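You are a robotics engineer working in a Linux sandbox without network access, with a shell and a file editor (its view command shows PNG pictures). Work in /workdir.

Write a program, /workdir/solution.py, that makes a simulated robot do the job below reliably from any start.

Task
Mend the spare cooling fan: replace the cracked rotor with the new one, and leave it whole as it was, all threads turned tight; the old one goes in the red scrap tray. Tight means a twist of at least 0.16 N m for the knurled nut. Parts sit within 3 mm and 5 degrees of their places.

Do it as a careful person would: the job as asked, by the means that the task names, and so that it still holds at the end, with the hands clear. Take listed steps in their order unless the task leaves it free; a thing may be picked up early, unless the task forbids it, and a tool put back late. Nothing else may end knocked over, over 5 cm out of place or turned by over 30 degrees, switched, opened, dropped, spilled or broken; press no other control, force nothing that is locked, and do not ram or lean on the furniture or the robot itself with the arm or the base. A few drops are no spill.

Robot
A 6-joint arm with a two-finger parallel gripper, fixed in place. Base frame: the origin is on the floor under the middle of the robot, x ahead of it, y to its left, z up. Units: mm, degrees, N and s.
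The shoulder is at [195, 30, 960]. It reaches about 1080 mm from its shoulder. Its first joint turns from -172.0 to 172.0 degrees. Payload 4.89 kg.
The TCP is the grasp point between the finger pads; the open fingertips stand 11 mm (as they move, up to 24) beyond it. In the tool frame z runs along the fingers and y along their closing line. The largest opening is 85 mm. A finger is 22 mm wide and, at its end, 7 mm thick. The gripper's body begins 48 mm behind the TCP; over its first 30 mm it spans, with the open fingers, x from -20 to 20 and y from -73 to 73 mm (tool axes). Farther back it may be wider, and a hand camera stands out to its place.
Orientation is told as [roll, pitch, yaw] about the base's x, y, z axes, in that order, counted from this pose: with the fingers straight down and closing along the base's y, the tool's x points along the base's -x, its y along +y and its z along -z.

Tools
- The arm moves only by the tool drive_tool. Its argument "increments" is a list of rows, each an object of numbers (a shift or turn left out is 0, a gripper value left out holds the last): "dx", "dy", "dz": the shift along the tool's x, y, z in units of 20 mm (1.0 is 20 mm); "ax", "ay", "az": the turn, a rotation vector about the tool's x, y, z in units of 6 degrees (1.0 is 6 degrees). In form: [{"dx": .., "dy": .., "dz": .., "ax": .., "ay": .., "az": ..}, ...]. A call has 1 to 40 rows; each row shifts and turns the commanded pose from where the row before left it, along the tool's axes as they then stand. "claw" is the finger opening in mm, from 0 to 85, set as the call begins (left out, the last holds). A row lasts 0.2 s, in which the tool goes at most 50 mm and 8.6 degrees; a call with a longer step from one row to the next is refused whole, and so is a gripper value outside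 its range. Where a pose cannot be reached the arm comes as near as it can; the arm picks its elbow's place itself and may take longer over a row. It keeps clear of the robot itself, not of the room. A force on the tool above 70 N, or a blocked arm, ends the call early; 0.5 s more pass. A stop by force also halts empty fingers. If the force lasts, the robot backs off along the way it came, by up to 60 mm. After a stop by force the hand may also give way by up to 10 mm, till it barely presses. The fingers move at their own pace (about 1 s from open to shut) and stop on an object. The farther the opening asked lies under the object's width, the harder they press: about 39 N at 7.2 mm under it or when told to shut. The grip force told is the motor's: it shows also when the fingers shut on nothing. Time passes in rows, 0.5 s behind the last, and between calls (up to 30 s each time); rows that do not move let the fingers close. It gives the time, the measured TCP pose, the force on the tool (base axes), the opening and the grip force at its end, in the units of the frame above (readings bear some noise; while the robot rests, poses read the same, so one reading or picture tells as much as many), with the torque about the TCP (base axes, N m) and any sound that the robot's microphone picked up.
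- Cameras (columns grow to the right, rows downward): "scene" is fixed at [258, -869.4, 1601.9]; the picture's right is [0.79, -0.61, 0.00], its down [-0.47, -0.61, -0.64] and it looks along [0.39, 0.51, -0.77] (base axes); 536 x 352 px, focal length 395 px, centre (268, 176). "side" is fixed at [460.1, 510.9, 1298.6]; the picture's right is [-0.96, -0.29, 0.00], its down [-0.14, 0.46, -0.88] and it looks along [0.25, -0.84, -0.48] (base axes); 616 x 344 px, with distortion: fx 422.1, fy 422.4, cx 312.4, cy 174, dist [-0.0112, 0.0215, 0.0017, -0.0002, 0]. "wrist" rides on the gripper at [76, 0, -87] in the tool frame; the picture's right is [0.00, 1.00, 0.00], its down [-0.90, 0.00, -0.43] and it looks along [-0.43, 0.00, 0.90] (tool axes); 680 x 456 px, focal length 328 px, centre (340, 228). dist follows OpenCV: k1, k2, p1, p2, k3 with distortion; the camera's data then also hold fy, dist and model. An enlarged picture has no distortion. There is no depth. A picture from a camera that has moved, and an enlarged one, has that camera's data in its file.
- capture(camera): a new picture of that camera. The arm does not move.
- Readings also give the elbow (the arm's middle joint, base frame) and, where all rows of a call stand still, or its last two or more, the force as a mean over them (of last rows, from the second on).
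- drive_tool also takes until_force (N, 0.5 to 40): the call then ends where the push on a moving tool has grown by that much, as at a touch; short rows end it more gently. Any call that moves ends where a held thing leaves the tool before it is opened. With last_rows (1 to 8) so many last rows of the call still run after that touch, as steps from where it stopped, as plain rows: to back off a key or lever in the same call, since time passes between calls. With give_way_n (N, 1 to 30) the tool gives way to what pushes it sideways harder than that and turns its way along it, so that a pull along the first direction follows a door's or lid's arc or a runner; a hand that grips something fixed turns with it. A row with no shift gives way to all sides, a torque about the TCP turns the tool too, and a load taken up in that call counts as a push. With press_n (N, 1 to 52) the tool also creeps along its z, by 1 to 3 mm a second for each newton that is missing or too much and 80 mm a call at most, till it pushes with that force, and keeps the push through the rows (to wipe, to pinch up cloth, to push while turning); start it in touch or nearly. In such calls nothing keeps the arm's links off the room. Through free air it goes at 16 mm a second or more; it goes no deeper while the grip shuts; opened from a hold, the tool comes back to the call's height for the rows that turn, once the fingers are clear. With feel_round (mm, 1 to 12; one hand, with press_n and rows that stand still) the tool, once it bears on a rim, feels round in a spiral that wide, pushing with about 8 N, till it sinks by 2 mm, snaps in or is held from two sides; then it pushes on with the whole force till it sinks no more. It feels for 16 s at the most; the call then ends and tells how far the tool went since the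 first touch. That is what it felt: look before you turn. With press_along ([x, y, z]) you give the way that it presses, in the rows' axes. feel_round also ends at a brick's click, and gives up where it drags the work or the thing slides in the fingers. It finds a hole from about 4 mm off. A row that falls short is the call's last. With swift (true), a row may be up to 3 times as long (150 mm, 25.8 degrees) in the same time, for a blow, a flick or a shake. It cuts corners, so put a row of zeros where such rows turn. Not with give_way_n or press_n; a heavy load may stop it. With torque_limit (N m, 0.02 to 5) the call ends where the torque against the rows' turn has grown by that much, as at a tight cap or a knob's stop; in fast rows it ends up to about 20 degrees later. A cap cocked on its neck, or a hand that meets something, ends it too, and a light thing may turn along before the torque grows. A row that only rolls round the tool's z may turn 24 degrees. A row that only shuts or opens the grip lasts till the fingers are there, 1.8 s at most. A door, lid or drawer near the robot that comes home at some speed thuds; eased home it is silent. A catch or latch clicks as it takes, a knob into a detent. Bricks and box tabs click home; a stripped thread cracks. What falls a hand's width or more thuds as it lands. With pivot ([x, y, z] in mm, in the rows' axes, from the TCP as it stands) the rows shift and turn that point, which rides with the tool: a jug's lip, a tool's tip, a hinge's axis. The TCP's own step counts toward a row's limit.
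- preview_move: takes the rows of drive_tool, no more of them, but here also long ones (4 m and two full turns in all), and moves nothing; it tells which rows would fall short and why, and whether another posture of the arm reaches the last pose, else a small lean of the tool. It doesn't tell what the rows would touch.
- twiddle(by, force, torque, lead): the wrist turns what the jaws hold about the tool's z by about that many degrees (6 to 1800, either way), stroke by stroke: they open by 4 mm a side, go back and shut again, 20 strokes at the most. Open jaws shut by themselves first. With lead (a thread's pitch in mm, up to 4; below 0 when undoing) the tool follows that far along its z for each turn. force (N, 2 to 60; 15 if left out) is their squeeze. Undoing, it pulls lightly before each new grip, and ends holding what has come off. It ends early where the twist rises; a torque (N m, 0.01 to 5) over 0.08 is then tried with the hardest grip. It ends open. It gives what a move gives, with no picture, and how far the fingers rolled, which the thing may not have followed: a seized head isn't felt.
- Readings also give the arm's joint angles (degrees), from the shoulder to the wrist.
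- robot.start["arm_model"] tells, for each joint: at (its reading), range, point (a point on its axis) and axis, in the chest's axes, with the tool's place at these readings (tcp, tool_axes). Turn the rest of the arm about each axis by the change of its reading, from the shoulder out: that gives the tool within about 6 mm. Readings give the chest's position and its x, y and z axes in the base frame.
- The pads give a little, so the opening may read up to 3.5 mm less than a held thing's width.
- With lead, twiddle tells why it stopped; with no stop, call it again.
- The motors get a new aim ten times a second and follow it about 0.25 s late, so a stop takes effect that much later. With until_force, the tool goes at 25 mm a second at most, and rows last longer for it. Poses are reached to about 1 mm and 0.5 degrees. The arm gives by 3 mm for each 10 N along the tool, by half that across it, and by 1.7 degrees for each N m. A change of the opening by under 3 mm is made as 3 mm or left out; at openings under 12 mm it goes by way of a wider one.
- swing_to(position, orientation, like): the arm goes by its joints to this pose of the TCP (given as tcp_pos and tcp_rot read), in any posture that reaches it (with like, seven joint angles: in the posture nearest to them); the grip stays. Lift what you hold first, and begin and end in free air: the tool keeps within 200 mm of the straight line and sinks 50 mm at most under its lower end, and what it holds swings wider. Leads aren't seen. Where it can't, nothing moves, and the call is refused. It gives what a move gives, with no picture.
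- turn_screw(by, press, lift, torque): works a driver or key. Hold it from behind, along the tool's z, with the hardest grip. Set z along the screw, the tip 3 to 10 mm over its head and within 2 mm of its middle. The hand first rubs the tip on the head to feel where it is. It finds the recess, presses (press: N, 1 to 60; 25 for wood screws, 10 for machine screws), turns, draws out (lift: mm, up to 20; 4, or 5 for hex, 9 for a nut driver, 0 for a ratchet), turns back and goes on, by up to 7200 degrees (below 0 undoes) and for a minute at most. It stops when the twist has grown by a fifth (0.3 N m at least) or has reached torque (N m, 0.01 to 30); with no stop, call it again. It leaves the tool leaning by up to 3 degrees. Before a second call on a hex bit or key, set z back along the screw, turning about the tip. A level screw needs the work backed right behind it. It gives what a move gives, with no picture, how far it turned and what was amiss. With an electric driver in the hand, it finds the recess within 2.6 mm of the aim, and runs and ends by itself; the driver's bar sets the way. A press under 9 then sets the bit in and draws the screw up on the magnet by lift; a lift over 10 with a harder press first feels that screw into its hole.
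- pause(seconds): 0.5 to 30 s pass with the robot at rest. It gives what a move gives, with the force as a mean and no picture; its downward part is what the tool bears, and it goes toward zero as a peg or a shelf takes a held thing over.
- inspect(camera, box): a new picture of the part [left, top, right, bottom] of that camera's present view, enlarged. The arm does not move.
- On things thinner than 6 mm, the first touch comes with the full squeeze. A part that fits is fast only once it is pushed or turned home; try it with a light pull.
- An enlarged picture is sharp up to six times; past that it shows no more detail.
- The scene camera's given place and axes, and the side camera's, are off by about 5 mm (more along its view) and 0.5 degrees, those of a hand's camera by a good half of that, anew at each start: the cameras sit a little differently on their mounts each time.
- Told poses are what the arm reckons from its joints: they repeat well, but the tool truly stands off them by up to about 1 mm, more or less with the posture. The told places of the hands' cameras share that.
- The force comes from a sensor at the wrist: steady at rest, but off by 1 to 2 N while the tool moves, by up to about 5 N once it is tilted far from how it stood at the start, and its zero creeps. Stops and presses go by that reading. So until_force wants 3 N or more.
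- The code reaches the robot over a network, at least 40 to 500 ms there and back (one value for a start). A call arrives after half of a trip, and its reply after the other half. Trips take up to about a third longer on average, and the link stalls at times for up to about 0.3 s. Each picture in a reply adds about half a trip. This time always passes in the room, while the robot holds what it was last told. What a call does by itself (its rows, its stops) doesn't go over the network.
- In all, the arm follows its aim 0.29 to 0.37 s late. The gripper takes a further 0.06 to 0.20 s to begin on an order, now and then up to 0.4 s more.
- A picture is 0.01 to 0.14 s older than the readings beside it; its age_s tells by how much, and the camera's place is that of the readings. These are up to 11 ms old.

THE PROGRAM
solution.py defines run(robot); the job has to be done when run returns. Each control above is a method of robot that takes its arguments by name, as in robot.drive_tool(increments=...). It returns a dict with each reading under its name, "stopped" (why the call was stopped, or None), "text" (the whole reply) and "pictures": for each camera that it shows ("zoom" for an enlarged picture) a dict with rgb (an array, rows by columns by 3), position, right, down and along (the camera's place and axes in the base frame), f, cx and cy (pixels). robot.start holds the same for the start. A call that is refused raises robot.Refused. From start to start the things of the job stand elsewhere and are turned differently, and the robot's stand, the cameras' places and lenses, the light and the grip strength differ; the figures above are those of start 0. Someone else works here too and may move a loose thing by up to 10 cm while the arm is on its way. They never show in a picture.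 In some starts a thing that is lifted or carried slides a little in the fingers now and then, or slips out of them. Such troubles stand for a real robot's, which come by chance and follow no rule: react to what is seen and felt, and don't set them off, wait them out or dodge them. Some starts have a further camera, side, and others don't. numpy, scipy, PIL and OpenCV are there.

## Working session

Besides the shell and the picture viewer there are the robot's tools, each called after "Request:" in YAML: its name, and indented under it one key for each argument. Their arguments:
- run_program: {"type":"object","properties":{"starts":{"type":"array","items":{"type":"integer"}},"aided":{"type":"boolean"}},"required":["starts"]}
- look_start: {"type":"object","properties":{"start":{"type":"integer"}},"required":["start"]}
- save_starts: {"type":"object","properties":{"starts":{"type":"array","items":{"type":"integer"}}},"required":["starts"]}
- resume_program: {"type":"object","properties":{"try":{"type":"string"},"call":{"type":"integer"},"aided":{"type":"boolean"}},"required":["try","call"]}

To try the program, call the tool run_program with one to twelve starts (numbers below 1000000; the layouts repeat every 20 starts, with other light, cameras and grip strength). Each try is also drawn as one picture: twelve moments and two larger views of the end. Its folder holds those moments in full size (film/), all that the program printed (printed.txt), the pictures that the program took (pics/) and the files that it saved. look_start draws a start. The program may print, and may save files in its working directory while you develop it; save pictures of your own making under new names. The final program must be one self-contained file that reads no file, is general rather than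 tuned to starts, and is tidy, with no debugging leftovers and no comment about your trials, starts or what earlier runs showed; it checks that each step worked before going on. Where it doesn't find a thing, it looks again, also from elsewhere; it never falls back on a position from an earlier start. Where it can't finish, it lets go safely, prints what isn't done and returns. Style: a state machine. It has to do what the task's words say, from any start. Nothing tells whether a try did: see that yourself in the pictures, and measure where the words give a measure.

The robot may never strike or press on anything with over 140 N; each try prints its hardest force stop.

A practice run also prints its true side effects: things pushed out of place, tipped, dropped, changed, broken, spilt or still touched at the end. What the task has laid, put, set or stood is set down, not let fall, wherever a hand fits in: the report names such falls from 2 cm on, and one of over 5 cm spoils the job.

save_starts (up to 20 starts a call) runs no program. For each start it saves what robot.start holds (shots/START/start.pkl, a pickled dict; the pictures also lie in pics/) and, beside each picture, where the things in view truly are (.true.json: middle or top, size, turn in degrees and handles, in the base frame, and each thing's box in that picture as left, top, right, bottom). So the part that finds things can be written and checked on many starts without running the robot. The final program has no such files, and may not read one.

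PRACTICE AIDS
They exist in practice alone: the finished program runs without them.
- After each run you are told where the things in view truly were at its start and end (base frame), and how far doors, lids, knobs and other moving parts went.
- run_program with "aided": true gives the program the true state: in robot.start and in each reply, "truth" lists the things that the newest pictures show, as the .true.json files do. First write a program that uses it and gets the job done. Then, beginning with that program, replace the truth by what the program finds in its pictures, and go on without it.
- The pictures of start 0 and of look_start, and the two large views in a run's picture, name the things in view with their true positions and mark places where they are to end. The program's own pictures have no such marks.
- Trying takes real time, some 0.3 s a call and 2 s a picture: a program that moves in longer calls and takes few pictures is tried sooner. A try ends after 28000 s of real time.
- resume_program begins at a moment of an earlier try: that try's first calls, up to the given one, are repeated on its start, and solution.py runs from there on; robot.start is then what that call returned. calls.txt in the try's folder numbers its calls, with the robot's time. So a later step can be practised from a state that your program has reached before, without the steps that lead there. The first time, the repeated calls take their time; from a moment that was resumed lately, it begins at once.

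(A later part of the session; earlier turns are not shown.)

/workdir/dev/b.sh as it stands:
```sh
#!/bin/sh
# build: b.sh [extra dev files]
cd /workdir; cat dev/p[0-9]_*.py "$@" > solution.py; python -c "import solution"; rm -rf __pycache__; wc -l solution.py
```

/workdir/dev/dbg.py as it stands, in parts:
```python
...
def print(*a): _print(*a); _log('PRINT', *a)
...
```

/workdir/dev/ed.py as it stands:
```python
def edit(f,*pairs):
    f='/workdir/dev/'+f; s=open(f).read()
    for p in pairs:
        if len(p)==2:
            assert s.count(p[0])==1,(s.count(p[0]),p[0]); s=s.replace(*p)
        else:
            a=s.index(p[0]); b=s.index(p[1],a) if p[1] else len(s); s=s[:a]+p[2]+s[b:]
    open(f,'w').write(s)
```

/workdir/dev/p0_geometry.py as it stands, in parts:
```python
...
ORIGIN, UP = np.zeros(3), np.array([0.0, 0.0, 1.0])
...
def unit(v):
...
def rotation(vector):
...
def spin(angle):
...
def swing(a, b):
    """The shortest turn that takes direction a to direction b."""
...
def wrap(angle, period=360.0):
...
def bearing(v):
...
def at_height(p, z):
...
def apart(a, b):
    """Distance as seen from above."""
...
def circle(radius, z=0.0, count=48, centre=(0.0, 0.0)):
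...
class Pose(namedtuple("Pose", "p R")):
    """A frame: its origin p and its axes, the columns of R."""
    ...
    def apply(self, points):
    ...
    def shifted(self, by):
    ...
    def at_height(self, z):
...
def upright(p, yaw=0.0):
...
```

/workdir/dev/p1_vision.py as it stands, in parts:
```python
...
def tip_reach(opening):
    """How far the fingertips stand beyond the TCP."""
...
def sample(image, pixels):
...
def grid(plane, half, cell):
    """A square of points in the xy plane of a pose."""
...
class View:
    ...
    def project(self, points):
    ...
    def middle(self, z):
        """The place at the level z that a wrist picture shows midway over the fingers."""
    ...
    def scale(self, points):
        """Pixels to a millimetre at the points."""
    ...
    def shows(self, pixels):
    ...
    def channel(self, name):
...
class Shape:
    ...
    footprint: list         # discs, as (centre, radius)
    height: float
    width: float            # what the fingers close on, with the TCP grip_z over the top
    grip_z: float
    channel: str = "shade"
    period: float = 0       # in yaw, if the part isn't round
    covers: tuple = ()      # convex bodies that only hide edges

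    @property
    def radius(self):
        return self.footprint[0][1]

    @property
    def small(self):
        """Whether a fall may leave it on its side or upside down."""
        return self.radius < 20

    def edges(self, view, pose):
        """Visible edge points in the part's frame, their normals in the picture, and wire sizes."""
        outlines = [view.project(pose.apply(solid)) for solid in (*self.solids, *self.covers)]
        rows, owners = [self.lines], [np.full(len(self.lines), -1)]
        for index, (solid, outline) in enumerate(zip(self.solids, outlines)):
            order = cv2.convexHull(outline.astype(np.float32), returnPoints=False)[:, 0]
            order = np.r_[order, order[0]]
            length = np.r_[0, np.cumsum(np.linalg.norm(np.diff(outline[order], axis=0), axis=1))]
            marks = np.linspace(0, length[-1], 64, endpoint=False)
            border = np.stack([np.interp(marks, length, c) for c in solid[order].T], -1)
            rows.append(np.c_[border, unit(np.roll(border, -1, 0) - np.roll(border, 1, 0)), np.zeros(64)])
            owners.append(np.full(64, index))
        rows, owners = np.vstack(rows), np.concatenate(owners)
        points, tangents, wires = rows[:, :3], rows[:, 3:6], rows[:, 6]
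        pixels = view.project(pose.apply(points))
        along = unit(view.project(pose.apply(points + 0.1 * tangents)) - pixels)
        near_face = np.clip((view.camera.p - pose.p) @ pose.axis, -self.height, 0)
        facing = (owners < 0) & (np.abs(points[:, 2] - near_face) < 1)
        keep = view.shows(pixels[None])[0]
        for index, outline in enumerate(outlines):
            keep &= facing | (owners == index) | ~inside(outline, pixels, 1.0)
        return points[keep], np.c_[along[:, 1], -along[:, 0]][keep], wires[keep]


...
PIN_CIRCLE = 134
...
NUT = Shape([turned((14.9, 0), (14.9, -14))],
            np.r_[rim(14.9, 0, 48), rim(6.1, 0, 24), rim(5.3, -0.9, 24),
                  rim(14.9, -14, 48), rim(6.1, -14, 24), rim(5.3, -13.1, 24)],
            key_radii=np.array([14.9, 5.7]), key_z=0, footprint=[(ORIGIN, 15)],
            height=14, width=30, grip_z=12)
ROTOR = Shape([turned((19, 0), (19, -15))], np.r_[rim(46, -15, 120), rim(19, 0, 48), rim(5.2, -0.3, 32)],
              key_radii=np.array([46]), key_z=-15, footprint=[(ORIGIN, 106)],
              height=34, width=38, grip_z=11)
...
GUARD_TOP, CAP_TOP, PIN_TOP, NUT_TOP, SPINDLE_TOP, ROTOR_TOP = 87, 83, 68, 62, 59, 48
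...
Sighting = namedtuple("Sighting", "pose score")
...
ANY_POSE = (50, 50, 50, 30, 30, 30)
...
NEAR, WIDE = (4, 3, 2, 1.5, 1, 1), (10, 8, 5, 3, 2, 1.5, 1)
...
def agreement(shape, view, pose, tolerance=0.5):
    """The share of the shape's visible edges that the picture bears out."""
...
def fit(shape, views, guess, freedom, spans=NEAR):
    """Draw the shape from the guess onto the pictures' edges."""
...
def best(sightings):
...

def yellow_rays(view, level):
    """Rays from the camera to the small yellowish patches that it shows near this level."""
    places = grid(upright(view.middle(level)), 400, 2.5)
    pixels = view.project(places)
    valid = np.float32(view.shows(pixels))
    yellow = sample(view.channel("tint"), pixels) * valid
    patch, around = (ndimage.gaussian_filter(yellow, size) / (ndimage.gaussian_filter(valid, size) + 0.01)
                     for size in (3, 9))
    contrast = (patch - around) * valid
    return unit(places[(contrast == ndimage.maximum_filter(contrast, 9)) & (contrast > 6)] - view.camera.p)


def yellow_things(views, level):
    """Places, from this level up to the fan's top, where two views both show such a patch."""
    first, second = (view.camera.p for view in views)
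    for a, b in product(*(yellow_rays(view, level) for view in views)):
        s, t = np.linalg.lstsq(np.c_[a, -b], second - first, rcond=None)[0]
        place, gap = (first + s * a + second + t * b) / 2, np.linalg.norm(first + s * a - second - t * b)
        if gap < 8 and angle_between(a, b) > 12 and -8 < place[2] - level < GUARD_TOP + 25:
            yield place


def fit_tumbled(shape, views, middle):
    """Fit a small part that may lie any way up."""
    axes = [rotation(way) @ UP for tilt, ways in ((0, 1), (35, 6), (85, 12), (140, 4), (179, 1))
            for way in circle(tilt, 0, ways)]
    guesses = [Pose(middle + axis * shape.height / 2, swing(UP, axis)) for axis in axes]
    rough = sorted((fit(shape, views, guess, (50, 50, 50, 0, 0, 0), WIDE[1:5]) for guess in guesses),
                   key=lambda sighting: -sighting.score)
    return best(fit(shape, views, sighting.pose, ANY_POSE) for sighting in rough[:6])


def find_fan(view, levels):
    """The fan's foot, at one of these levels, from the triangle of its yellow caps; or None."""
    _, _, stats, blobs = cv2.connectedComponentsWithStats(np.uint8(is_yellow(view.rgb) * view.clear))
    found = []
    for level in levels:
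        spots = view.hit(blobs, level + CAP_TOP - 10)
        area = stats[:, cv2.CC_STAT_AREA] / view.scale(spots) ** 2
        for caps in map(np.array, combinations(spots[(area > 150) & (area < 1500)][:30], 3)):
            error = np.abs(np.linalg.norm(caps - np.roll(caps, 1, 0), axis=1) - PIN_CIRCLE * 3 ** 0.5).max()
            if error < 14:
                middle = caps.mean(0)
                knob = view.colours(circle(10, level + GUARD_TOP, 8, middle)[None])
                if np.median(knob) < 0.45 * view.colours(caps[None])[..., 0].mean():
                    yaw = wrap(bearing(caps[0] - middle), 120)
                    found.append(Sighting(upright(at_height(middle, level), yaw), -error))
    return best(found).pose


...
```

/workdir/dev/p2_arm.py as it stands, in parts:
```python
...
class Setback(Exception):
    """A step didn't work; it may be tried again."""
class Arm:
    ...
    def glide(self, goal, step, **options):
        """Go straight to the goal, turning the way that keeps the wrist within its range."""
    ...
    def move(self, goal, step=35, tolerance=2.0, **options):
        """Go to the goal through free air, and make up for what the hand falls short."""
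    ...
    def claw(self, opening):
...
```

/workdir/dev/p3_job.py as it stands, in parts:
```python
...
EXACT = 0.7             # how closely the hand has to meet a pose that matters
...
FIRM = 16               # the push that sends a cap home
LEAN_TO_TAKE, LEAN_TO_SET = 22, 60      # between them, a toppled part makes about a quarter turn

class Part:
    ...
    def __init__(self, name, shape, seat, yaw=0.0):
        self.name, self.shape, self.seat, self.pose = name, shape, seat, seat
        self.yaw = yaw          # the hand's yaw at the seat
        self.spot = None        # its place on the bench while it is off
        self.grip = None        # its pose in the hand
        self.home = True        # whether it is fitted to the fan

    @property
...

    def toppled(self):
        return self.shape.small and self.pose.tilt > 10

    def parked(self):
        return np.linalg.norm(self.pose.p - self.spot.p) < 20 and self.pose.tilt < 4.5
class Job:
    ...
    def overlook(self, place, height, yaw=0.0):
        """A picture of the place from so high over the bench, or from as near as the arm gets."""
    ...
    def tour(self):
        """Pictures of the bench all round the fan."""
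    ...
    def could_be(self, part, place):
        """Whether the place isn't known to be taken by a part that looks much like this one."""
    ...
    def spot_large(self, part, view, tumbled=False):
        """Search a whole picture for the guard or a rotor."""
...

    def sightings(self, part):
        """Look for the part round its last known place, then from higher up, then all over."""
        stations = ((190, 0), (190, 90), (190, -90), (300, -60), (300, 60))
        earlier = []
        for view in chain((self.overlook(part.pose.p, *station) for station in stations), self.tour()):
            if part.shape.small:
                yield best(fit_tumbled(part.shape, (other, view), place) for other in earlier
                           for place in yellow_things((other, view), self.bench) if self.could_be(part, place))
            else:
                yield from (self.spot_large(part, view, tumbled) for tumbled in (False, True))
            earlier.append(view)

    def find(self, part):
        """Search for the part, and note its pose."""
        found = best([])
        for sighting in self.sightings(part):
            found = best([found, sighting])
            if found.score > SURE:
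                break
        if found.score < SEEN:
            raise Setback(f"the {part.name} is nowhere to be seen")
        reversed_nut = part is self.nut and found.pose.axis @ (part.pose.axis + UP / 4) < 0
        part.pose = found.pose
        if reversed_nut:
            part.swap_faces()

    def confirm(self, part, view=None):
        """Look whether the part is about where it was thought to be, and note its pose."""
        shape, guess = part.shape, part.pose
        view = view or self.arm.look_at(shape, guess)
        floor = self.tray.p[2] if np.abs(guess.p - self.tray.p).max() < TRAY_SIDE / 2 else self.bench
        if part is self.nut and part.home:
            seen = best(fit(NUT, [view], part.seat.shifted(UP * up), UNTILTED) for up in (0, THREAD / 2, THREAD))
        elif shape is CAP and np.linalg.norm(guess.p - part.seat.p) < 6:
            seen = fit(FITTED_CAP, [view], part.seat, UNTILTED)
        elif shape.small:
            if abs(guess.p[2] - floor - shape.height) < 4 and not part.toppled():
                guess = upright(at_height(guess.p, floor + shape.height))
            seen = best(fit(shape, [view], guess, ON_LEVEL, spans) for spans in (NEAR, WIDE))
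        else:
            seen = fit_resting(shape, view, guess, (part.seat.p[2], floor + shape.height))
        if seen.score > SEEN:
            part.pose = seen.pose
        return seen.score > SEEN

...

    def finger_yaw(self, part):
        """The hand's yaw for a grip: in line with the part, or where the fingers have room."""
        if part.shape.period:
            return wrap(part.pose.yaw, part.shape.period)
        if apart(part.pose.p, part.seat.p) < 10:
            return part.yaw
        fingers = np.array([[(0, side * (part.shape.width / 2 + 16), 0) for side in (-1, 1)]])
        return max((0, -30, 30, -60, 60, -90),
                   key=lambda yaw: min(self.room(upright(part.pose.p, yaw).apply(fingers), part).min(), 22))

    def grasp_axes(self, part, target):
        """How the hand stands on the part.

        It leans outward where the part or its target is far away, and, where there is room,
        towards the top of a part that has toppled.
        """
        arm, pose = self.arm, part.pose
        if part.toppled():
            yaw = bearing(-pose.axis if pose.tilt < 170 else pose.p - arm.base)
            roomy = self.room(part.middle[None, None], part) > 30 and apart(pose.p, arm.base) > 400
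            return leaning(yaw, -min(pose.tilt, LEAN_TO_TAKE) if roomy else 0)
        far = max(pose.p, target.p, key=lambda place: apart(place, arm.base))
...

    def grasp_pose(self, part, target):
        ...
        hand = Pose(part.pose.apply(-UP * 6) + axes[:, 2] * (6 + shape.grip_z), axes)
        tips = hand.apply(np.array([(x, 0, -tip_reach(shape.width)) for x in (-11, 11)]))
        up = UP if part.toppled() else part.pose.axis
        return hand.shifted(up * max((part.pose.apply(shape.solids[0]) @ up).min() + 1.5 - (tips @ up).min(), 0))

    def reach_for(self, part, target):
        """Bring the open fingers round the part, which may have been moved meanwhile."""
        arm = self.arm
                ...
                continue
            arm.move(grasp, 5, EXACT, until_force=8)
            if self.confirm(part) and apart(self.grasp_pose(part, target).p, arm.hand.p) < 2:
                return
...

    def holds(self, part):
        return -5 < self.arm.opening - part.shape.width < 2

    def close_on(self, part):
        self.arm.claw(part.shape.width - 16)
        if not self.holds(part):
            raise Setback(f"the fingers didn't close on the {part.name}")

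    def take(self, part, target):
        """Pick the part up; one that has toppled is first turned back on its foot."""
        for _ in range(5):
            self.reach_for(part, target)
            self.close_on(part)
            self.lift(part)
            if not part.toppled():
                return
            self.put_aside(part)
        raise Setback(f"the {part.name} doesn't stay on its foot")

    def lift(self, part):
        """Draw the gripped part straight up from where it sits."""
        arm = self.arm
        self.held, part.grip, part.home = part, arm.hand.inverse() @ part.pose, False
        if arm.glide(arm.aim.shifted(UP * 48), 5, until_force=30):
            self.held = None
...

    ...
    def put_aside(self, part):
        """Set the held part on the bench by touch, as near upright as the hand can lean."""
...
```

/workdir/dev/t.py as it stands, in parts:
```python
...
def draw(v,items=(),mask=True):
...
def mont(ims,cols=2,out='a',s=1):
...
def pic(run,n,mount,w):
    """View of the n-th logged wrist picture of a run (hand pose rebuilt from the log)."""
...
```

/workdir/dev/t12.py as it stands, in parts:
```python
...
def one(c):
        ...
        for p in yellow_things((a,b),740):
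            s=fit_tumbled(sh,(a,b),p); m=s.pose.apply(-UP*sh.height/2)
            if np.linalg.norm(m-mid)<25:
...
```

```bash
cd /workdir/dev && python - <<'E'
from ed import edit
edit('p1_vision.py',
('def yellow_rays','def yellow_things','''def yellow_rays(view, level):
    """Rays from the camera to the small yellowish patches that it shows near this level."""
    places = grid(upright(view.middle(level)), 400, 2.5)
    pixels = view.project(places)
    shown = view.shows(pixels)
    tint = ndimage.gaussian_filter(sample(view.channel("tint"), pixels), 1)
    contrast = ndimage.white_tophat(np.where(shown, tint, tint.max()), 23) * shown
    labels, count = ndimage.label(contrast > np.maximum(8, 0.4 * ndimage.maximum_filter(contrast, 31)))
    patches = [places[labels == label] for label in range(1, count + 1)]
    return [unit(patch.mean(0) - view.camera.p) for patch in patches if 35 < len(patch) < 400]


'''),
('def fit_tumbled','def find_fan','''def fit_tumbled(shape, views, middle):
    """Fit a small part that may lie any way up: first by the outline of its colour, then in full."""
    outline = replace(shape, lines=shape.lines[:0], channel="tint")
    axes = [rotation(way) @ UP for tilt, ways in ((0, 1), (35, 6), (85, 12), (140, 4), (179, 1))
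            for way in circle(tilt, 0, ways)]
    guesses = [Pose(middle + axis * shape.height / 2, swing(UP, axis)) for axis in axes]
    rough = sorted((fit(outline, views, guess, (50, 50, 50, 0, 0, 0), WIDE[1:5]) for guess in guesses),
                   key=lambda sighting: -sighting.score)
    fine = [fit(shape, views, fit(outline, views, sighting.pose, ANY_POSE).pose, ANY_POSE, NEAR[2:])
            for sighting in rough[:6]]
    return best(Sighting(pose, (score + np.mean([agreement(outline, view, pose, 1.0) for view in views])) / 2)
                for pose, score in fine)


'''))
E
OMP_NUM_THREADS=1 python t12.py 9 '022_*'
```

```text
022_start2 cap t180 p14 0.97/0.5/-1/p1 | false 2 [(0.81, [538.0, -245.0, 809.0], 14, 15), (0.36, [477.0, -151.0, 771.0], 14, 15)] 3s
022_start2 cap t82 p18 0.87/1.5/-2/p2 | false 0 [] 1s
022_start2 cap t0 p22 0.86/1.7/2/p10 | false 0 [] 1s
022_start3 nut t17 p30 0.62/0.8/1/p3 | false 2 [(0.36, [541.0, -236.0, 749.0], 30, 31), (0.32, [601.0, -67.0, 776.0], 30, 31)] 3s
022_start3 nut t0 p35 0.79/0.6/1/p5 | false 2 [(0.55, [396.0, -333.0, 753.0], 35, 36), (0.52, [394.0, -249.0, 755.0], 35, 36)] 3s
022_start3 nut t0 p53 0.87/0.8/2/p4 | false 4 [(0.41, [395.0, -63.0, 745.0], 53, 54), (0.37, [476.0, -74.0, 765.0], 53, 54)] 6s
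022_start4 cap t0 p14 0.89/0.7/1/p8 | false 4 [(0.96, [637.0, -376.0, 809.0], 14, 15), (0.69, [637.0, -145.0, 810.0], 14, 15)] 6s
022_start5 nut t81 p43 0.67/1.5/-0/p4 0.59/5.0/4/p4 0.59/4.4/5/p3 0.51/3.8/-3/p7 0.46/6.9/-33/p10 0.56/2.6/4/p4 0.61/1.7/3/p3 0.44/6.4/2/p15 0.46/2.5/1/p8 0.54/6.7/8/p5 | false 29 [(0.56, [886.0, -311.0, 792.0], 46, 47), (0.54, [886.0, -312.0, 791.0], 44, 46)] 58s
022_start6 cap t180 p54 0.94/0.8/-1/p1 | false 2 [(0.78, [438.0, -15.0, 753.0], 54, 55), (0.57, [593.0, -86.0, 779.0], 54, 55)] 4s
022_start6 cap t82 p58 0.91/0.9/-2/p1 | false 0 [] 1s
022_start6 cap t0 p62 0.84/1.1/1/p10 | false 0 [] 1s
022_start6 cap t0 p73 0.85/0.8/2/p8 | false 0 [] 1s
```

```bash
cd /workdir/dev && cat > t11.py <<'E'
from t import *
run=sys.argv[1]; c=np.array(json.loads(sys.argv[2]),float); ns=json.loads(sys.argv[3])
vs=[pic(run,n,None,0) for n in ns]
s=fit_tumbled(NUT,vs[:3],c); print(s.score,s.pose.apply(-UP*7),s.pose.axis,[agreement(NUT,v,s.pose) for v in vs])
ims=[]
for row in range(2):
  for v in vs:
    u=v.project(c).round().astype(int); k=5; h=27
    im=[draw(v,mask=False), np.repeat((128+3*v.channel('tint')).clip(0,255)[...,None],3,2)][row]
    im=cv2.resize(np.uint8(im[u[1]-h:u[1]+h,u[0]-h:u[0]+h]),None,fx=k,fy=k,interpolation=cv2.INTER_CUBIC)
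    for p in v.project(s.pose.apply(NUT.edges(v,s.pose)[0])): cv2.circle(im,tuple(int(x) for x in (p-u+h+.5)*k),1,(255,0,0),-1)
    ims.append(im)
mont(ims,len(ns))
E
python t11.py 022_start5 '[668,-362,770]' '[43,44,45,46,47]'
```

```text
0.6630208333333334 [ 667.9  -363.55  770.73] [0.72 0.67 0.15] [np.float64(0.5625), np.float64(0.53125), np.float64(0.80625), np.float64(0.5), np.float64(0.53125)]
```

View /workdir/v/a.png

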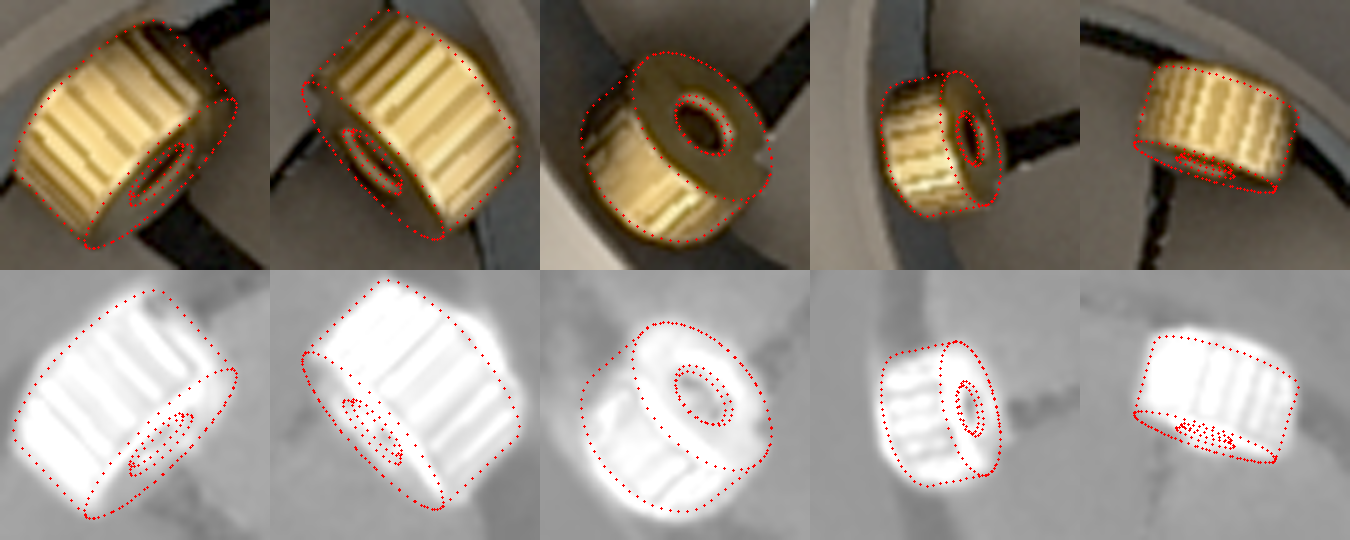

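```bash
cd /workdir/dev && python - <<'E'
from ed import edit
edit('p1_vision.py',
('def fit_tumbled','def find_fan','''def stands_out(shape, view, pose):
    """The share of the shape's outline that is yellowish just inside and not so just outside."""
    points, normals, _ = shape.outline.edges(view, pose)
    if len(points) < 40:
        return 0.0
    across = np.multiply.outer((-1, 1), normals * (1.2 * view.scale(pose.p) + 0.7))
    inner, outer = sample(view.channel("tint"), view.project(pose.apply(points)) + across)
    limit = (np.median(inner) + np.median(outer)) / 2
    return np.mean((inner > limit + 1.5) & (outer < limit - 1.5))


def fit_tumbled(shape, views, middle):
    """Fit a small part that may lie any way up: first by the outline of its colour, then in full."""
    axes = [rotation(way) @ UP for tilt, ways in ((0, 1), (35, 6), (85, 12), (140, 4), (179, 1))
            for way in circle(tilt, 0, ways)]
    guesses = [Pose(middle + axis * shape.height / 2, swing(UP, axis)) for axis in axes]
    rough = sorted((fit(shape.outline, views, guess, (50, 50, 50, 0, 0, 0), WIDE[1:5]) for guess in guesses),
                   key=lambda sighting: -sighting.score)
    fine = [fit(shape, views, fit(shape.outline, views, sighting.pose, ANY_POSE).pose, ANY_POSE, NEAR[2:])
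            for sighting in rough[:6]]
    return best(Sighting(pose, (score + np.mean([stands_out(shape, view, pose) for view in views])) / 2)
                for pose, score in fine)


'''),
('''    def edges(self, view, pose):''','''    @property
    def outline(self):
        """The same shape, told only by where its yellowish colour ends."""
        return replace(self, lines=self.lines[:0], channel="tint")

    def edges(self, view, pose):'''))
E
OMP_NUM_THREADS=1 python t12.py 9 '022_*'
```

```text
022_start2 cap t180 p14 0.99/0.5/-1/p1 | false 2 [(0.99, [538.0, -245.0, 809.0], 14, 15), (0.17, [477.0, -151.0, 771.0], 14, 15)] 3s
022_start2 cap t82 p18 0.99/1.5/-2/p2 | false 0 [] 1s
022_start2 cap t0 p22 0.85/1.7/2/p10 | false 0 [] 1s
022_start3 nut t17 p30 0.84/0.8/1/p3 | false 2 [(0.36, [541.0, -236.0, 749.0], 30, 31), (0.22, [601.0, -67.0, 776.0], 30, 31)] 3s
022_start3 nut t0 p35 0.83/0.6/1/p5 | false 2 [(0.61, [394.0, -249.0, 755.0], 35, 36), (0.61, [392.0, -335.0, 758.0], 35, 36)] 3s
022_start3 nut t0 p53 0.85/0.7/3/p4 | false 4 [(0.51, [395.0, -63.0, 745.0], 53, 54), (0.44, [392.0, -246.0, 763.0], 53, 54)] 6s
022_start4 cap t0 p14 0.99/0.7/1/p8 | false 4 [(0.96, [637.0, -376.0, 809.0], 14, 15), (0.63, [637.0, -145.0, 810.0], 14, 15)] 6s
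022_start5 nut t81 p43 0.65/1.5/-0/p4 0.60/3.0/2/p4 0.59/4.4/5/p3 0.44/3.8/-3/p7 0.48/4.5/3/p10 0.66/2.6/4/p4 0.63/1.7/3/p3 0.39/3.7/-28/p15 0.52/2.5/1/p8 0.65/4.8/-69/p5 | false 29 [(0.58, [478.0, -194.0, 752.0], 44, 47), (0.55, [478.0, -194.0, 752.0], 47, 49)] 49s
022_start6 cap t180 p54 0.99/0.8/-1/p1 | false 2 [(0.91, [438.0, -15.0, 753.0], 54, 55), (0.35, [593.0, -86.0, 779.0], 54, 55)] 4s
022_start6 cap t82 p58 1.00/0.9/-2/p1 | false 0 [] 1s
022_start6 cap t0 p62 0.89/1.1/1/p10 | false 0 [] 1s
022_start6 cap t0 p73 0.95/0.8/2/p8 | false 0 [] 1s
```

```bash
cd /workdir/dev && cat > t13.py <<'E'
from t import *
vs=[pic('022_start5',n,None,0) for n in (43,44,45,46,47)]
c=np.array([668,-362,770.])
s=fit_tumbled(NUT,vs[:3],c); print(s.score,s.pose.apply(-UP*7),s.pose.axis,np.array([stands_out(NUT,v,s.pose) for v in vs]))
for v in vs[:2]:
    pose=s.pose; points, normals, _ = NUT.outline.edges(v, pose)
    for k in (-3,-2,-1,0,1,2,3): print(k,sample(v.channel("tint"), (v.project(pose.apply(points)) + k*normals)[None])[0,::2].round().astype(int))
E
python t13.py
```

```text
0.6656249999999999 [ 667.9  -363.55  770.73] [0.72 0.67 0.15] [0.78 0.7  0.61 0.75 0.69]
-3 [30 36 35 29 33 29 29 20 17 22 31 38 48 49 53 54 47 43 42 48 42 43 39 40 38 31 13 15 34 42 41 35]
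-2 [27 34 34 30 34 27 25 17 17 19 26 35 41 42 44 44 38 39 39 45 40 40 38 39 39 32 14 16 30 35 37 30]
-1 [24 31 32 27 34 22 21 15 16 16 21 31 35 36 37 36 28 32 35 39 36 39 36 36 40 36 17 14 25 28 32 24]
0 [19 25 28 24 30 17 16 13 15 13 16 25 29 31 35 32 17 23 28 33 33 35 33 32 39 36 19 13 19 20 27 20]
1 [16 20 22 20 24 13 12 12 13 11 12 17 23 26 30 28  8 12 20 29 33 28 24 25 30 29 18 10 11 11 22 16]
2 [15 16 18 17 20 10  9  8 10 11 10 12 16 19 20 20  4  6 10 19 27 19 16 19 21 21 15  7  3  7 18 13]
3 [15 14 16 15 16  9  7  5  7 10 10 10 12 14 15 14  3  3  4 10 16 13 12 14 14 16 13  6 -1  6 16 13]
-3 [37 35 35 35 31 39 30 25 24 31 33 34 37 34 26 19 22 34 52 58 56 54 51 45 46 52 53 40 46 36 43 38]
-2 [33 33 32 32 30 35 25 22 23 29 30 30 34 35 24 14 19 33 41 52 48 46 45 39 43 50 52 38 45 35 41 38]
-1 [31 32 30 31 31 30 20 20 20 24 23 21 27 27 21 11 14 29 32 41 38 37 34 32 37 42 44 35 42 36 36 36]
0 [26 26 24 25 29 28 17 17 17 18 16 15 21 19 16 10 10 21 24 27 28 27 24 22 29 36 39 34 42 40 32 34]
1 [19 15 15 17 25 25 14 13 14 14 13 13 17 14 11 10  9 14 17 17 20 19 16 11 19 29 41 40 48 44 33 31]
2 [13  8  7  9 16 19 13 12 12 12 12 12 14 11  8  9  9 10 12 13 15 15 10  5 10 19 43 50 51 41 33 26]
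3 [12  5  3  3  8 14 12 12 12 10 12 11 12  9  6  9  9 10 10 11 13 13  6  2  5 11 32 46 43 29 25 19]
```

```bash
cd /workdir/dev && python - <<'E'
from ed import edit
edit('p1_vision.py',
('''    across = np.multiply.outer((-1, 1), normals * (1.2 * view.scale(pose.p) + 0.7))''','''    across = np.multiply.outer((-1, 1), normals * (view.scale(pose.p) + 1))'''),
('''    limit = (np.median(inner) + np.median(outer)) / 2
    return np.mean((inner > limit + 1.5) & (outer < limit - 1.5))
''','''    return np.mean(inner - outer > max(3, 0.3 * np.percentile(inner - outer, 80)))
'''),
('''    axes = [rotation(way) @ UP for tilt, ways in ((0, 1), (35, 6)''','''    views = [view for view in views if view.shows(view.project(middle + circle(20))[None]).all()][:4]
    if len(views) < 2:
        return best([])
    axes = [rotation(way) @ UP for tilt, ways in ((0, 1), (35, 6)'''))
edit('t12.py',('s=fit_tumbled(sh,(a,b),p); m=','s=fit_tumbled(sh,vs[:j+1],p)\n            if not s.pose: continue\n            m='))
E
OMP_NUM_THREADS=1 python t12.py 6 '022_*'
```

```text
022_start2 cap t180 p14 1.00/0.5/-1/p1 | false 1 [(0.99, [538.0, -245.0, 809.0], 14, 15)] 3s
022_start2 cap t82 p18 0.99/1.5/-2/p2 | false 0 [] 1s
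022_start2 cap t0 p22 0.95/1.7/2/p10 | false 0 [] 1s
022_start3 nut t17 p30 0.88/1.3/3/p3 | false 2 [(0.44, [541.0, -236.0, 749.0], 30, 31), (0.41, [601.0, -67.0, 776.0], 30, 31)] 4s
022_start3 nut t0 p35 0.92/0.6/1/p5 | false 1 [(0.68, [391.0, -255.0, 761.0], 35, 36)] 2s
022_start3 nut t0 p53 0.90/0.7/3/p4 | false 4 [(0.55, [395.0, -63.0, 745.0], 53, 54), (0.45, [396.0, -253.0, 749.0], 53, 54)] 5s
022_start4 cap t0 p14 1.00/0.7/1/p8 | false 1 [(0.52, [839.0, -261.0, 791.0], 14, 15)] 2s
022_start5 nut t81 p43 0.71/1.5/-0/p4 0.74/1.6/0/p4 0.73/1.5/0/p3 0.73/1.5/0/p7 0.73/1.6/0/p4 0.73/1.5/0/p3 0.73/1.5/0/p15 0.73/1.5/0/p5 0.73/1.5/0/p3 0.73/1.5/0/p7 | false 14 [(0.61, [479.0, -195.0, 754.0], 44, 47), (0.57, [886.0, -311.0, 791.0], 46, 48)] 40s
022_start6 cap t180 p54 0.99/0.8/-1/p1 | false 2 [(0.94, [438.0, -15.0, 753.0], 54, 55), (0.48, [593.0, -86.0, 779.0], 54, 55)] 3s
022_start6 cap t82 p58 1.00/0.9/-2/p1 | false 0 [] 1s
022_start6 cap t0 p62 0.98/1.1/1/p10 | false 0 [] 1s
022_start6 cap t0 p73 0.97/0.8/2/p8 | false 0 [] 1s
```

```bash
cd /workdir/dev && python - <<'E'
from ed import edit
edit('p3_job.py',
('    def sightings(self, part):','    def find(self, part):','''    def spot_small(self, part, views):
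        """Search for a cap or the nut where the last view and an earlier one show something yellow."""
        def allowed(place):
            on_leaflet = place[2] > self.bench + 32 and place[0] > self.fan.p[0] + PIN_CIRCLE + 15
            return self.could_be(part, place) and not on_leaflet

        sightings = [fit_tumbled(part.shape, views, place) for other in views[:-1]
                     for place in yellow_things((other, views[-1]), self.bench) if allowed(place)]
        return best(sighting for sighting in sightings if sighting.pose and allowed(sighting.pose.p))

    def sightings(self, part):
        """Look for the part round its last known place, then from higher up, then all over."""
        stations = ((190, 0), (190, 90), (190, -90), (300, -60), (300, 60))
        views = []
        for view in chain((self.overlook(part.pose.p, *station) for station in stations), self.tour()):
            views.append(view)
            if part.shape.small:
                yield self.spot_small(part, views)
            else:
                yield from (self.spot_large(part, view, tumbled) for tumbled in (False, True))

'''),
('''    def finger_yaw(self, part):''','''    def fallen(self, part):
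        """Whether a small part has toppled, or lies on the rotor's blades."""
        return part.shape.small and (part.pose.tilt > 10 or self.on_blades(part))

    def on_blades(self, part):
        place = part.middle
        return part.shape.small and apart(place, self.fan.p) < ROTOR.radius and place[2] < self.bench + ROTOR_TOP

    def finger_yaw(self, part):'''),
('''        if part.toppled():
            yaw = bearing(-pose.axis''','''        if self.on_blades(part):
            return spin(wrap(bearing(part.middle - self.fan.p), 180))
        if self.fallen(part):
            yaw = bearing(-pose.axis'''),
('''        tips = hand.apply(np.array([(x, 0, -tip_reach(shape.width)) for x in (-11, 11)]))
        up = UP if part.toppled() else part.pose.axis
''','''        if self.on_blades(part):
            out = at_height(hand.p - self.fan.p, 0)
            hand = hand.shifted(unit(out) * min(CLEAR_OF_SHROUD - np.linalg.norm(out), 0))
        tips = hand.apply(np.array([(x, 0, -tip_reach(shape.width)) for x in (-11, 11)]))
        up = UP if self.fallen(part) else part.pose.axis
'''),
('''            arm.move(grasp, 5, EXACT, until_force=8)
''','''            if self.fallen(part):       # the fingers go as deep as what lies round it lets them
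                arm.move(grasp.shifted(grasp.axis * 25), 10, EXACT)
                arm.glide(grasp, 3, until_force=4)
                return
            arm.move(grasp, 5, EXACT, until_force=8)
'''),
('    def holds(self, part):','    def lift(self, part):','''    def holds(self, part):
        return abs(self.arm.opening - part.thickness) < 4

    def close_on(self, part):
        """Grip the part: by its proper width, or one that has fallen, any way round."""
        arm, width = self.arm, part.shape.width
        least = 9 if self.fallen(part) else width - 5
        arm.claw(max(least - 11, 0))
        part.thickness = arm.opening
        if not least < arm.opening < width + (12 if self.fallen(part) else 2):
            raise Setback(f"the fingers didn't close on the {part.name}")

    def take(self, part, target):
        """Pick the part up; one that has fallen is first stood on its foot again."""
        for _ in range(5):
            self.reach_for(part, target)
            self.close_on(part)
            self.lift(part)
            if not self.fallen(part):
                return
            self.put_aside(part)
        raise Setback(f"the {part.name} doesn't stay on its foot")

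'''),
('''    def toppled(self):
        return self.shape.small and self.pose.tilt > 10

''',''),
('''        self.grip = None        # its pose in the hand
''','''        self.grip = None        # its pose in the hand
        self.thickness = None   # the fingers' opening on it
'''),
('< 4 and not part.toppled():','< 4 and not self.fallen(part):'),
('''LEAN_TO_TAKE, LEAN_TO_SET = 22, 60 ''','''CLEAR_OF_SHROUD = 90    # how far from the spindle the open fingers fit inside the fan
LEAN_TO_TAKE, LEAN_TO_SET = 22, 60 '''))
E
grep -n toppled p*.py; python mkinj.py '{7:[("nut","UNDO_NUT",0.15,0),("nut","START_NUT",0.0,0)], 8:[("nut","UNDO_NUT",0.4,0),("cap","FIT_CAPS",0.9,0)], 9:[("guard","LIFT_GUARD",0.2,0),("cracked rotor","SCRAP_ROTOR",0.15,0)], 10:[("cap","PULL_CAPS",0.0,10),("new rotor","FIT_ROTOR",0.7,0)], 5:[("nut","START_NUT",0.9,0)], 11:[("cracked rotor","SCRAP_ROTOR",0.5,0),("guard","FIT_GUARD",0.9,0)]}' && ./b.sh dev/dbg.py dev/inj.py
```

```text
p3_job.py:12:LEAN_TO_TAKE, LEAN_TO_SET = 22, 60      # between them, a toppled part makes about a quarter turn
p3_job.py:207:        """Whether a small part has toppled, or lies on the rotor's blades."""
p3_job.py:228:        towards the top of a part that has toppled.
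1515 solution.py
```

Request:
run_program:
  starts: [5,7,8,9,10,11]
  aided: true

```text
start 5: the program ran to its end; ended at 610 s after 278 calls; force stops 0; side effects: none; picture: runs/023_start5/film.png
truly, at the start (base frame, mm): new rotor middle [582.0, -30.0, 757.0], turned 85.0 degrees; wire guard middle [770.0, -310.0, 808.0], turned -90.0 degrees; retaining cap middle [888.0, -310.0, 809.0], turned -90.0 degrees; retaining cap middle [687.0, -194.0, 809.0], turned -90.0 degrees; retaining cap middle [687.0, -426.0, 809.0], turned -90.0 degrees; cracked rotor middle [754.0, -310.0, 771.0], turned -90.0 degrees; red scrap tray top [754.0, -630.0, 744.0], turned -90.0 degrees
truly, at the end (base frame, mm): new rotor middle [754.0, -310.0, 771.0], turned 87.0 degrees; wire guard middle [495.0, -465.0, 758.0], turned -90.0 degrees; knurled nut middle [675.0, -353.0, 766.0], turned 137.0 degrees; retaining cap middle [479.0, -196.0, 754.0], turned -90.0 degrees; retaining cap middle [424.0, -265.0, 754.0], turned -29.0 degrees; retaining cap middle [749.0, 75.0, 754.0], turned -150.0 degrees; cracked rotor middle [752.0, -629.0, 761.0], turned -90.0 degrees; red scrap tray top [754.0, -630.0, 744.0], turned -90.0 degrees; red scrap tray middle [754.0, -630.0, 755.0], turned -90.0 degrees; leaflet middle [1034.0, -349.0, 873.0], turned -94.0 degrees
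layout 5 [('nut', 'START_NUT', 0.9, 0)]
Trying to start the nut on its thread: test drop.
Trying to start the nut on its thread: a part slipped out of the fingers.
Trying to start the nut on its thread: a part slipped out of the fingers.
Trying to start the nut on its thread: a part slipped out of the fingers.
Trying to start the nut on its thread: a part slipped out of the fingers.
Trying to start the nut on its thread: a part slipped out of the fingers.
Not done: start the nut on its thread; tighten the nut; put the guard back; push the caps home; look the work over.

start 7: the program ran to its end; ended at 699 s after 257 calls; force stops 0; side effects: none; picture: runs/023_start7/film.png
truly, at the start (base frame, mm): new rotor middle [597.0, 83.0, 757.0], turned 48.0 degrees; wire guard middle [620.0, -210.0, 808.0], turned -90.0 degrees; knurled nut middle [604.0, -210.0, 795.0], turned -90.0 degrees; retaining cap middle [738.0, -210.0, 809.0], turned -90.0 degrees; retaining cap middle [537.0, -94.0, 809.0], turned -90.0 degrees; retaining cap middle [537.0, -326.0, 809.0], turned -90.0 degrees; cracked rotor middle [604.0, -210.0, 771.0], turned -90.0 degrees; red scrap tray top [604.0, -530.0, 744.0], turned -90.0 degrees
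truly, at the end (base frame, mm): new rotor middle [597.0, 83.0, 757.0], turned 48.0 degrees; wire guard middle [375.0, 214.0, 758.0], turned -90.0 degrees; retaining cap middle [394.0, -301.0, 754.0], turned -90.0 degrees; retaining cap middle [395.0, -120.0, 754.0], turned -30.0 degrees; retaining cap middle [413.0, -31.0, 754.0], turned -150.0 degrees; cracked rotor middle [604.0, -210.0, 771.0], turned -113.0 degrees; red scrap tray top [604.0, -530.0, 744.0], turned -90.0 degrees
layout 7 [('nut', 'UNDO_NUT', 0.15, 0), ('nut', 'START_NUT', 0.0, 0)]
Trying to undo the nut: test drop.
Trying to undo the nut: a part slipped out of the fingers.
Trying to undo the nut: a part slipped out of the fingers.
Trying to undo the nut: the fingers didn't close on the nut.
Trying to undo the nut: the nut is nowhere to be seen.
Trying to undo the nut: the nut is nowhere to be seen.
Not done: undo the nut; put the cracked rotor in the scrap tray; put the new rotor on; start the nut on its thread; tighten the nut; put the guard back; push the caps home; look the work over.

start 8: the program ran to its end; ended at 453 s after 211 calls; force stops 0; side effects: none; picture: runs/023_start8/film.png
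truly, at the start (base frame, mm): new rotor middle [512.0, 130.0, 757.0], turned 178.0 degrees; wire guard middle [720.0, -260.0, 808.0], turned -90.0 degrees; knurled nut middle [704.0, -260.0, 795.0], turned -90.0 degrees; retaining cap middle [838.0, -260.0, 809.0], turned -90.0 degrees; retaining cap middle [637.0, -144.0, 809.0], turned -90.0 degrees; retaining cap middle [637.0, -376.0, 809.0], turned -90.0 degrees; cracked rotor middle [704.0, -260.0, 771.0], turned -90.0 degrees; red scrap tray top [704.0, -580.0, 744.0], turned -90.0 degrees
truly, at the end (base frame, mm): new rotor middle [512.0, 130.0, 757.0], turned 178.0 degrees; wire guard middle [445.0, -415.0, 758.0], turned -90.0 degrees; knurled nut middle [611.0, -256.0, 765.0], turned -74.0 degrees; retaining cap middle [444.0, -165.0, 754.0], turned -90.0 degrees; retaining cap middle [379.0, -214.0, 754.0], turned -30.0 degrees; retaining cap middle [419.0, -85.0, 754.0], turned -150.0 degrees; cracked rotor middle [704.0, -260.0, 771.0], turned -105.0 degrees; red scrap tray top [704.0, -580.0, 744.0], turned -90.0 degrees; leaflet middle [985.0, -265.0, 873.0], turned -89.0 degrees; red scrap tray middle [704.0, -580.0, 755.0], turned -90.0 degrees
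layout 8 [('nut', 'UNDO_NUT', 0.4, 0), ('cap', 'FIT_CAPS', 0.9, 0)]
Trying to undo the nut: test drop.
Trying to undo the nut: the fingers didn't close on the nut.
Trying to undo the nut: a part slipped out of the fingers.
Trying to undo the nut: a part slipped out of the fingers.
Trying to undo the nut: a part slipped out of the fingers.
Trying to undo the nut: a part slipped out of the fingers.
Not done: undo the nut; put the cracked rotor in the scrap tray; put the new rotor on; start the nut on its thread; tighten the nut; put the guard back; push the caps home; look the work over.

start 9: the program ran to its end; ended at 878 s after 416 calls; force stops 0; side effects: none; picture: runs/023_start9/film.png
truly, at the start (base frame, mm): new rotor middle [566.0, -6.0, 757.0], turned -80.0 degrees; wire guard middle [670.0, -310.0, 808.0], turned -90.0 degrees; knurled nut middle [654.0, -310.0, 795.0], turned -90.0 degrees; retaining cap middle [788.0, -310.0, 809.0], turned -90.0 degrees; retaining cap middle [587.0, -194.0, 809.0], turned -90.0 degrees; retaining cap middle [587.0, -426.0, 809.0], turned -90.0 degrees; cracked rotor middle [654.0, -310.0, 771.0], turned -90.0 degrees; red scrap tray top [654.0, -630.0, 744.0], turned -90.0 degrees
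truly, at the end (base frame, mm): new rotor middle [654.0, -309.0, 771.0], turned -80.0 degrees; wire guard middle [670.0, -310.0, 808.0], turned -90.0 degrees; knurled nut middle [654.0, -310.0, 795.0], turned -42.0 degrees; retaining cap middle [788.0, -310.0, 809.0], turned -91.0 degrees; retaining cap middle [587.0, -194.0, 809.0], turned -89.0 degrees; retaining cap middle [587.0, -426.0, 809.0], turned -90.0 degrees; cracked rotor middle [652.0, -631.0, 761.0], turned -76.0 degrees; red scrap tray top [654.0, -630.0, 744.0], turned -90.0 degrees; leaflet middle [919.0, -356.0, 873.0], turned -91.0 degrees; red scrap tray middle [654.0, -630.0, 755.0], turned -90.0 degrees
layout 9 [('guard', 'LIFT_GUARD', 0.2, 0), ('cracked rotor', 'SCRAP_ROTOR', 0.15, 0)]
Trying to lift the guard off: test drop.
Trying to put the cracked rotor in the scrap tray: test drop.
The nut is tightened to 0.54 N m.
The fan is mended, and the cracked rotor lies in the scrap tray.

start 10: the program ran to its end; ended at 1039 s after 453 calls; force stops 0; side effects: none; picture: runs/023_start10/film.png
truly, at the start (base frame, mm): new rotor middle [871.0, 195.0, 757.0], turned 6.0 degrees; wire guard middle [770.0, -160.0, 808.0], turned -90.0 degrees; knurled nut middle [754.0, -160.0, 795.0], turned -90.0 degrees; retaining cap middle [888.0, -160.0, 809.0], turned -90.0 degrees; retaining cap middle [687.0, -44.0, 809.0], turned -90.0 degrees; retaining cap middle [687.0, -276.0, 809.0], turned -90.0 degrees; cracked rotor middle [754.0, -160.0, 771.0], turned -90.0 degrees; red scrap tray top [754.0, -480.0, 744.0], turned -90.0 degrees
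truly, at the end (base frame, mm): new rotor middle [753.0, -160.0, 771.0], turned 23.0 degrees; wire guard middle [770.0, -161.0, 808.0], turned -90.0 degrees; retaining cap middle [888.0, -160.0, 809.0], turned -151.0 degrees; retaining cap middle [687.0, -44.0, 809.0], turned -90.0 degrees; retaining cap middle [687.0, -276.0, 809.0], turned -90.0 degrees; cracked rotor middle [752.0, -480.0, 761.0], turned -90.0 degrees; red scrap tray top [754.0, -480.0, 744.0], turned -90.0 degrees; leaflet middle [1052.0, -160.0, 873.0], turned -91.0 degrees; red scrap tray middle [754.0, -480.0, 755.0], turned -90.0 degrees
layout 10 [('cap', 'PULL_CAPS', 0.0, 10), ('new rotor', 'FIT_ROTOR', 0.7, 0)]
Trying to pull the caps off: test drop.
Trying to put the new rotor on: test drop.
Trying to put the new rotor on: a part slipped out of the fingers.
The nut is tightened to 0.30 N m.
Trying to put the guard back: a part slipped out of the fingers.
Trying to put the guard back: a part slipped out of the fingers.
The fan is mended, and the cracked rotor lies in the scrap tray.

start 11: the program ran to its end; ended at 791 s after 412 calls; force stops 0; side effects: none; picture: runs/023_start11/film.png
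truly, at the start (base frame, mm): new rotor middle [630.0, 46.0, 757.0], turned 61.0 degrees; wire guard middle [620.0, -310.0, 808.0], turned -90.0 degrees; knurled nut middle [604.0, -310.0, 795.0], turned -90.0 degrees; retaining cap middle [738.0, -310.0, 809.0], turned -90.0 degrees; retaining cap middle [537.0, -194.0, 809.0], turned -90.0 degrees; retaining cap middle [537.0, -426.0, 809.0], turned -90.0 degrees; cracked rotor middle [604.0, -310.0, 771.0], turned -90.0 degrees; red scrap tray top [604.0, -630.0, 744.0], turned -90.0 degrees
truly, at the end (base frame, mm): new rotor middle [604.0, -311.0, 771.0], turned 60.0 degrees; wire guard middle [620.0, -310.0, 808.0], turned -90.0 degrees; retaining cap middle [738.0, -310.0, 809.0], turned -89.0 degrees; retaining cap middle [537.0, -194.0, 809.0], turned -90.0 degrees; retaining cap middle [537.0, -426.0, 809.0], turned -90.0 degrees; cracked rotor middle [603.0, -628.0, 761.0], turned -84.0 degrees; red scrap tray top [604.0, -630.0, 744.0], turned -90.0 degrees; leaflet middle [881.0, -400.0, 873.0], turned -88.0 degrees; red scrap tray middle [604.0, -630.0, 755.0], turned -90.0 degrees
layout 11 [('cracked rotor', 'SCRAP_ROTOR', 0.5, 0), ('guard', 'FIT_GUARD', 0.9, 0)]
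Trying to put the cracked rotor in the scrap tray: test drop.
The nut is tightened to 0.44 N m.
Trying to put the guard back: test drop.
The fan is mended, and the cracked rotor lies in the scrap tray.
```

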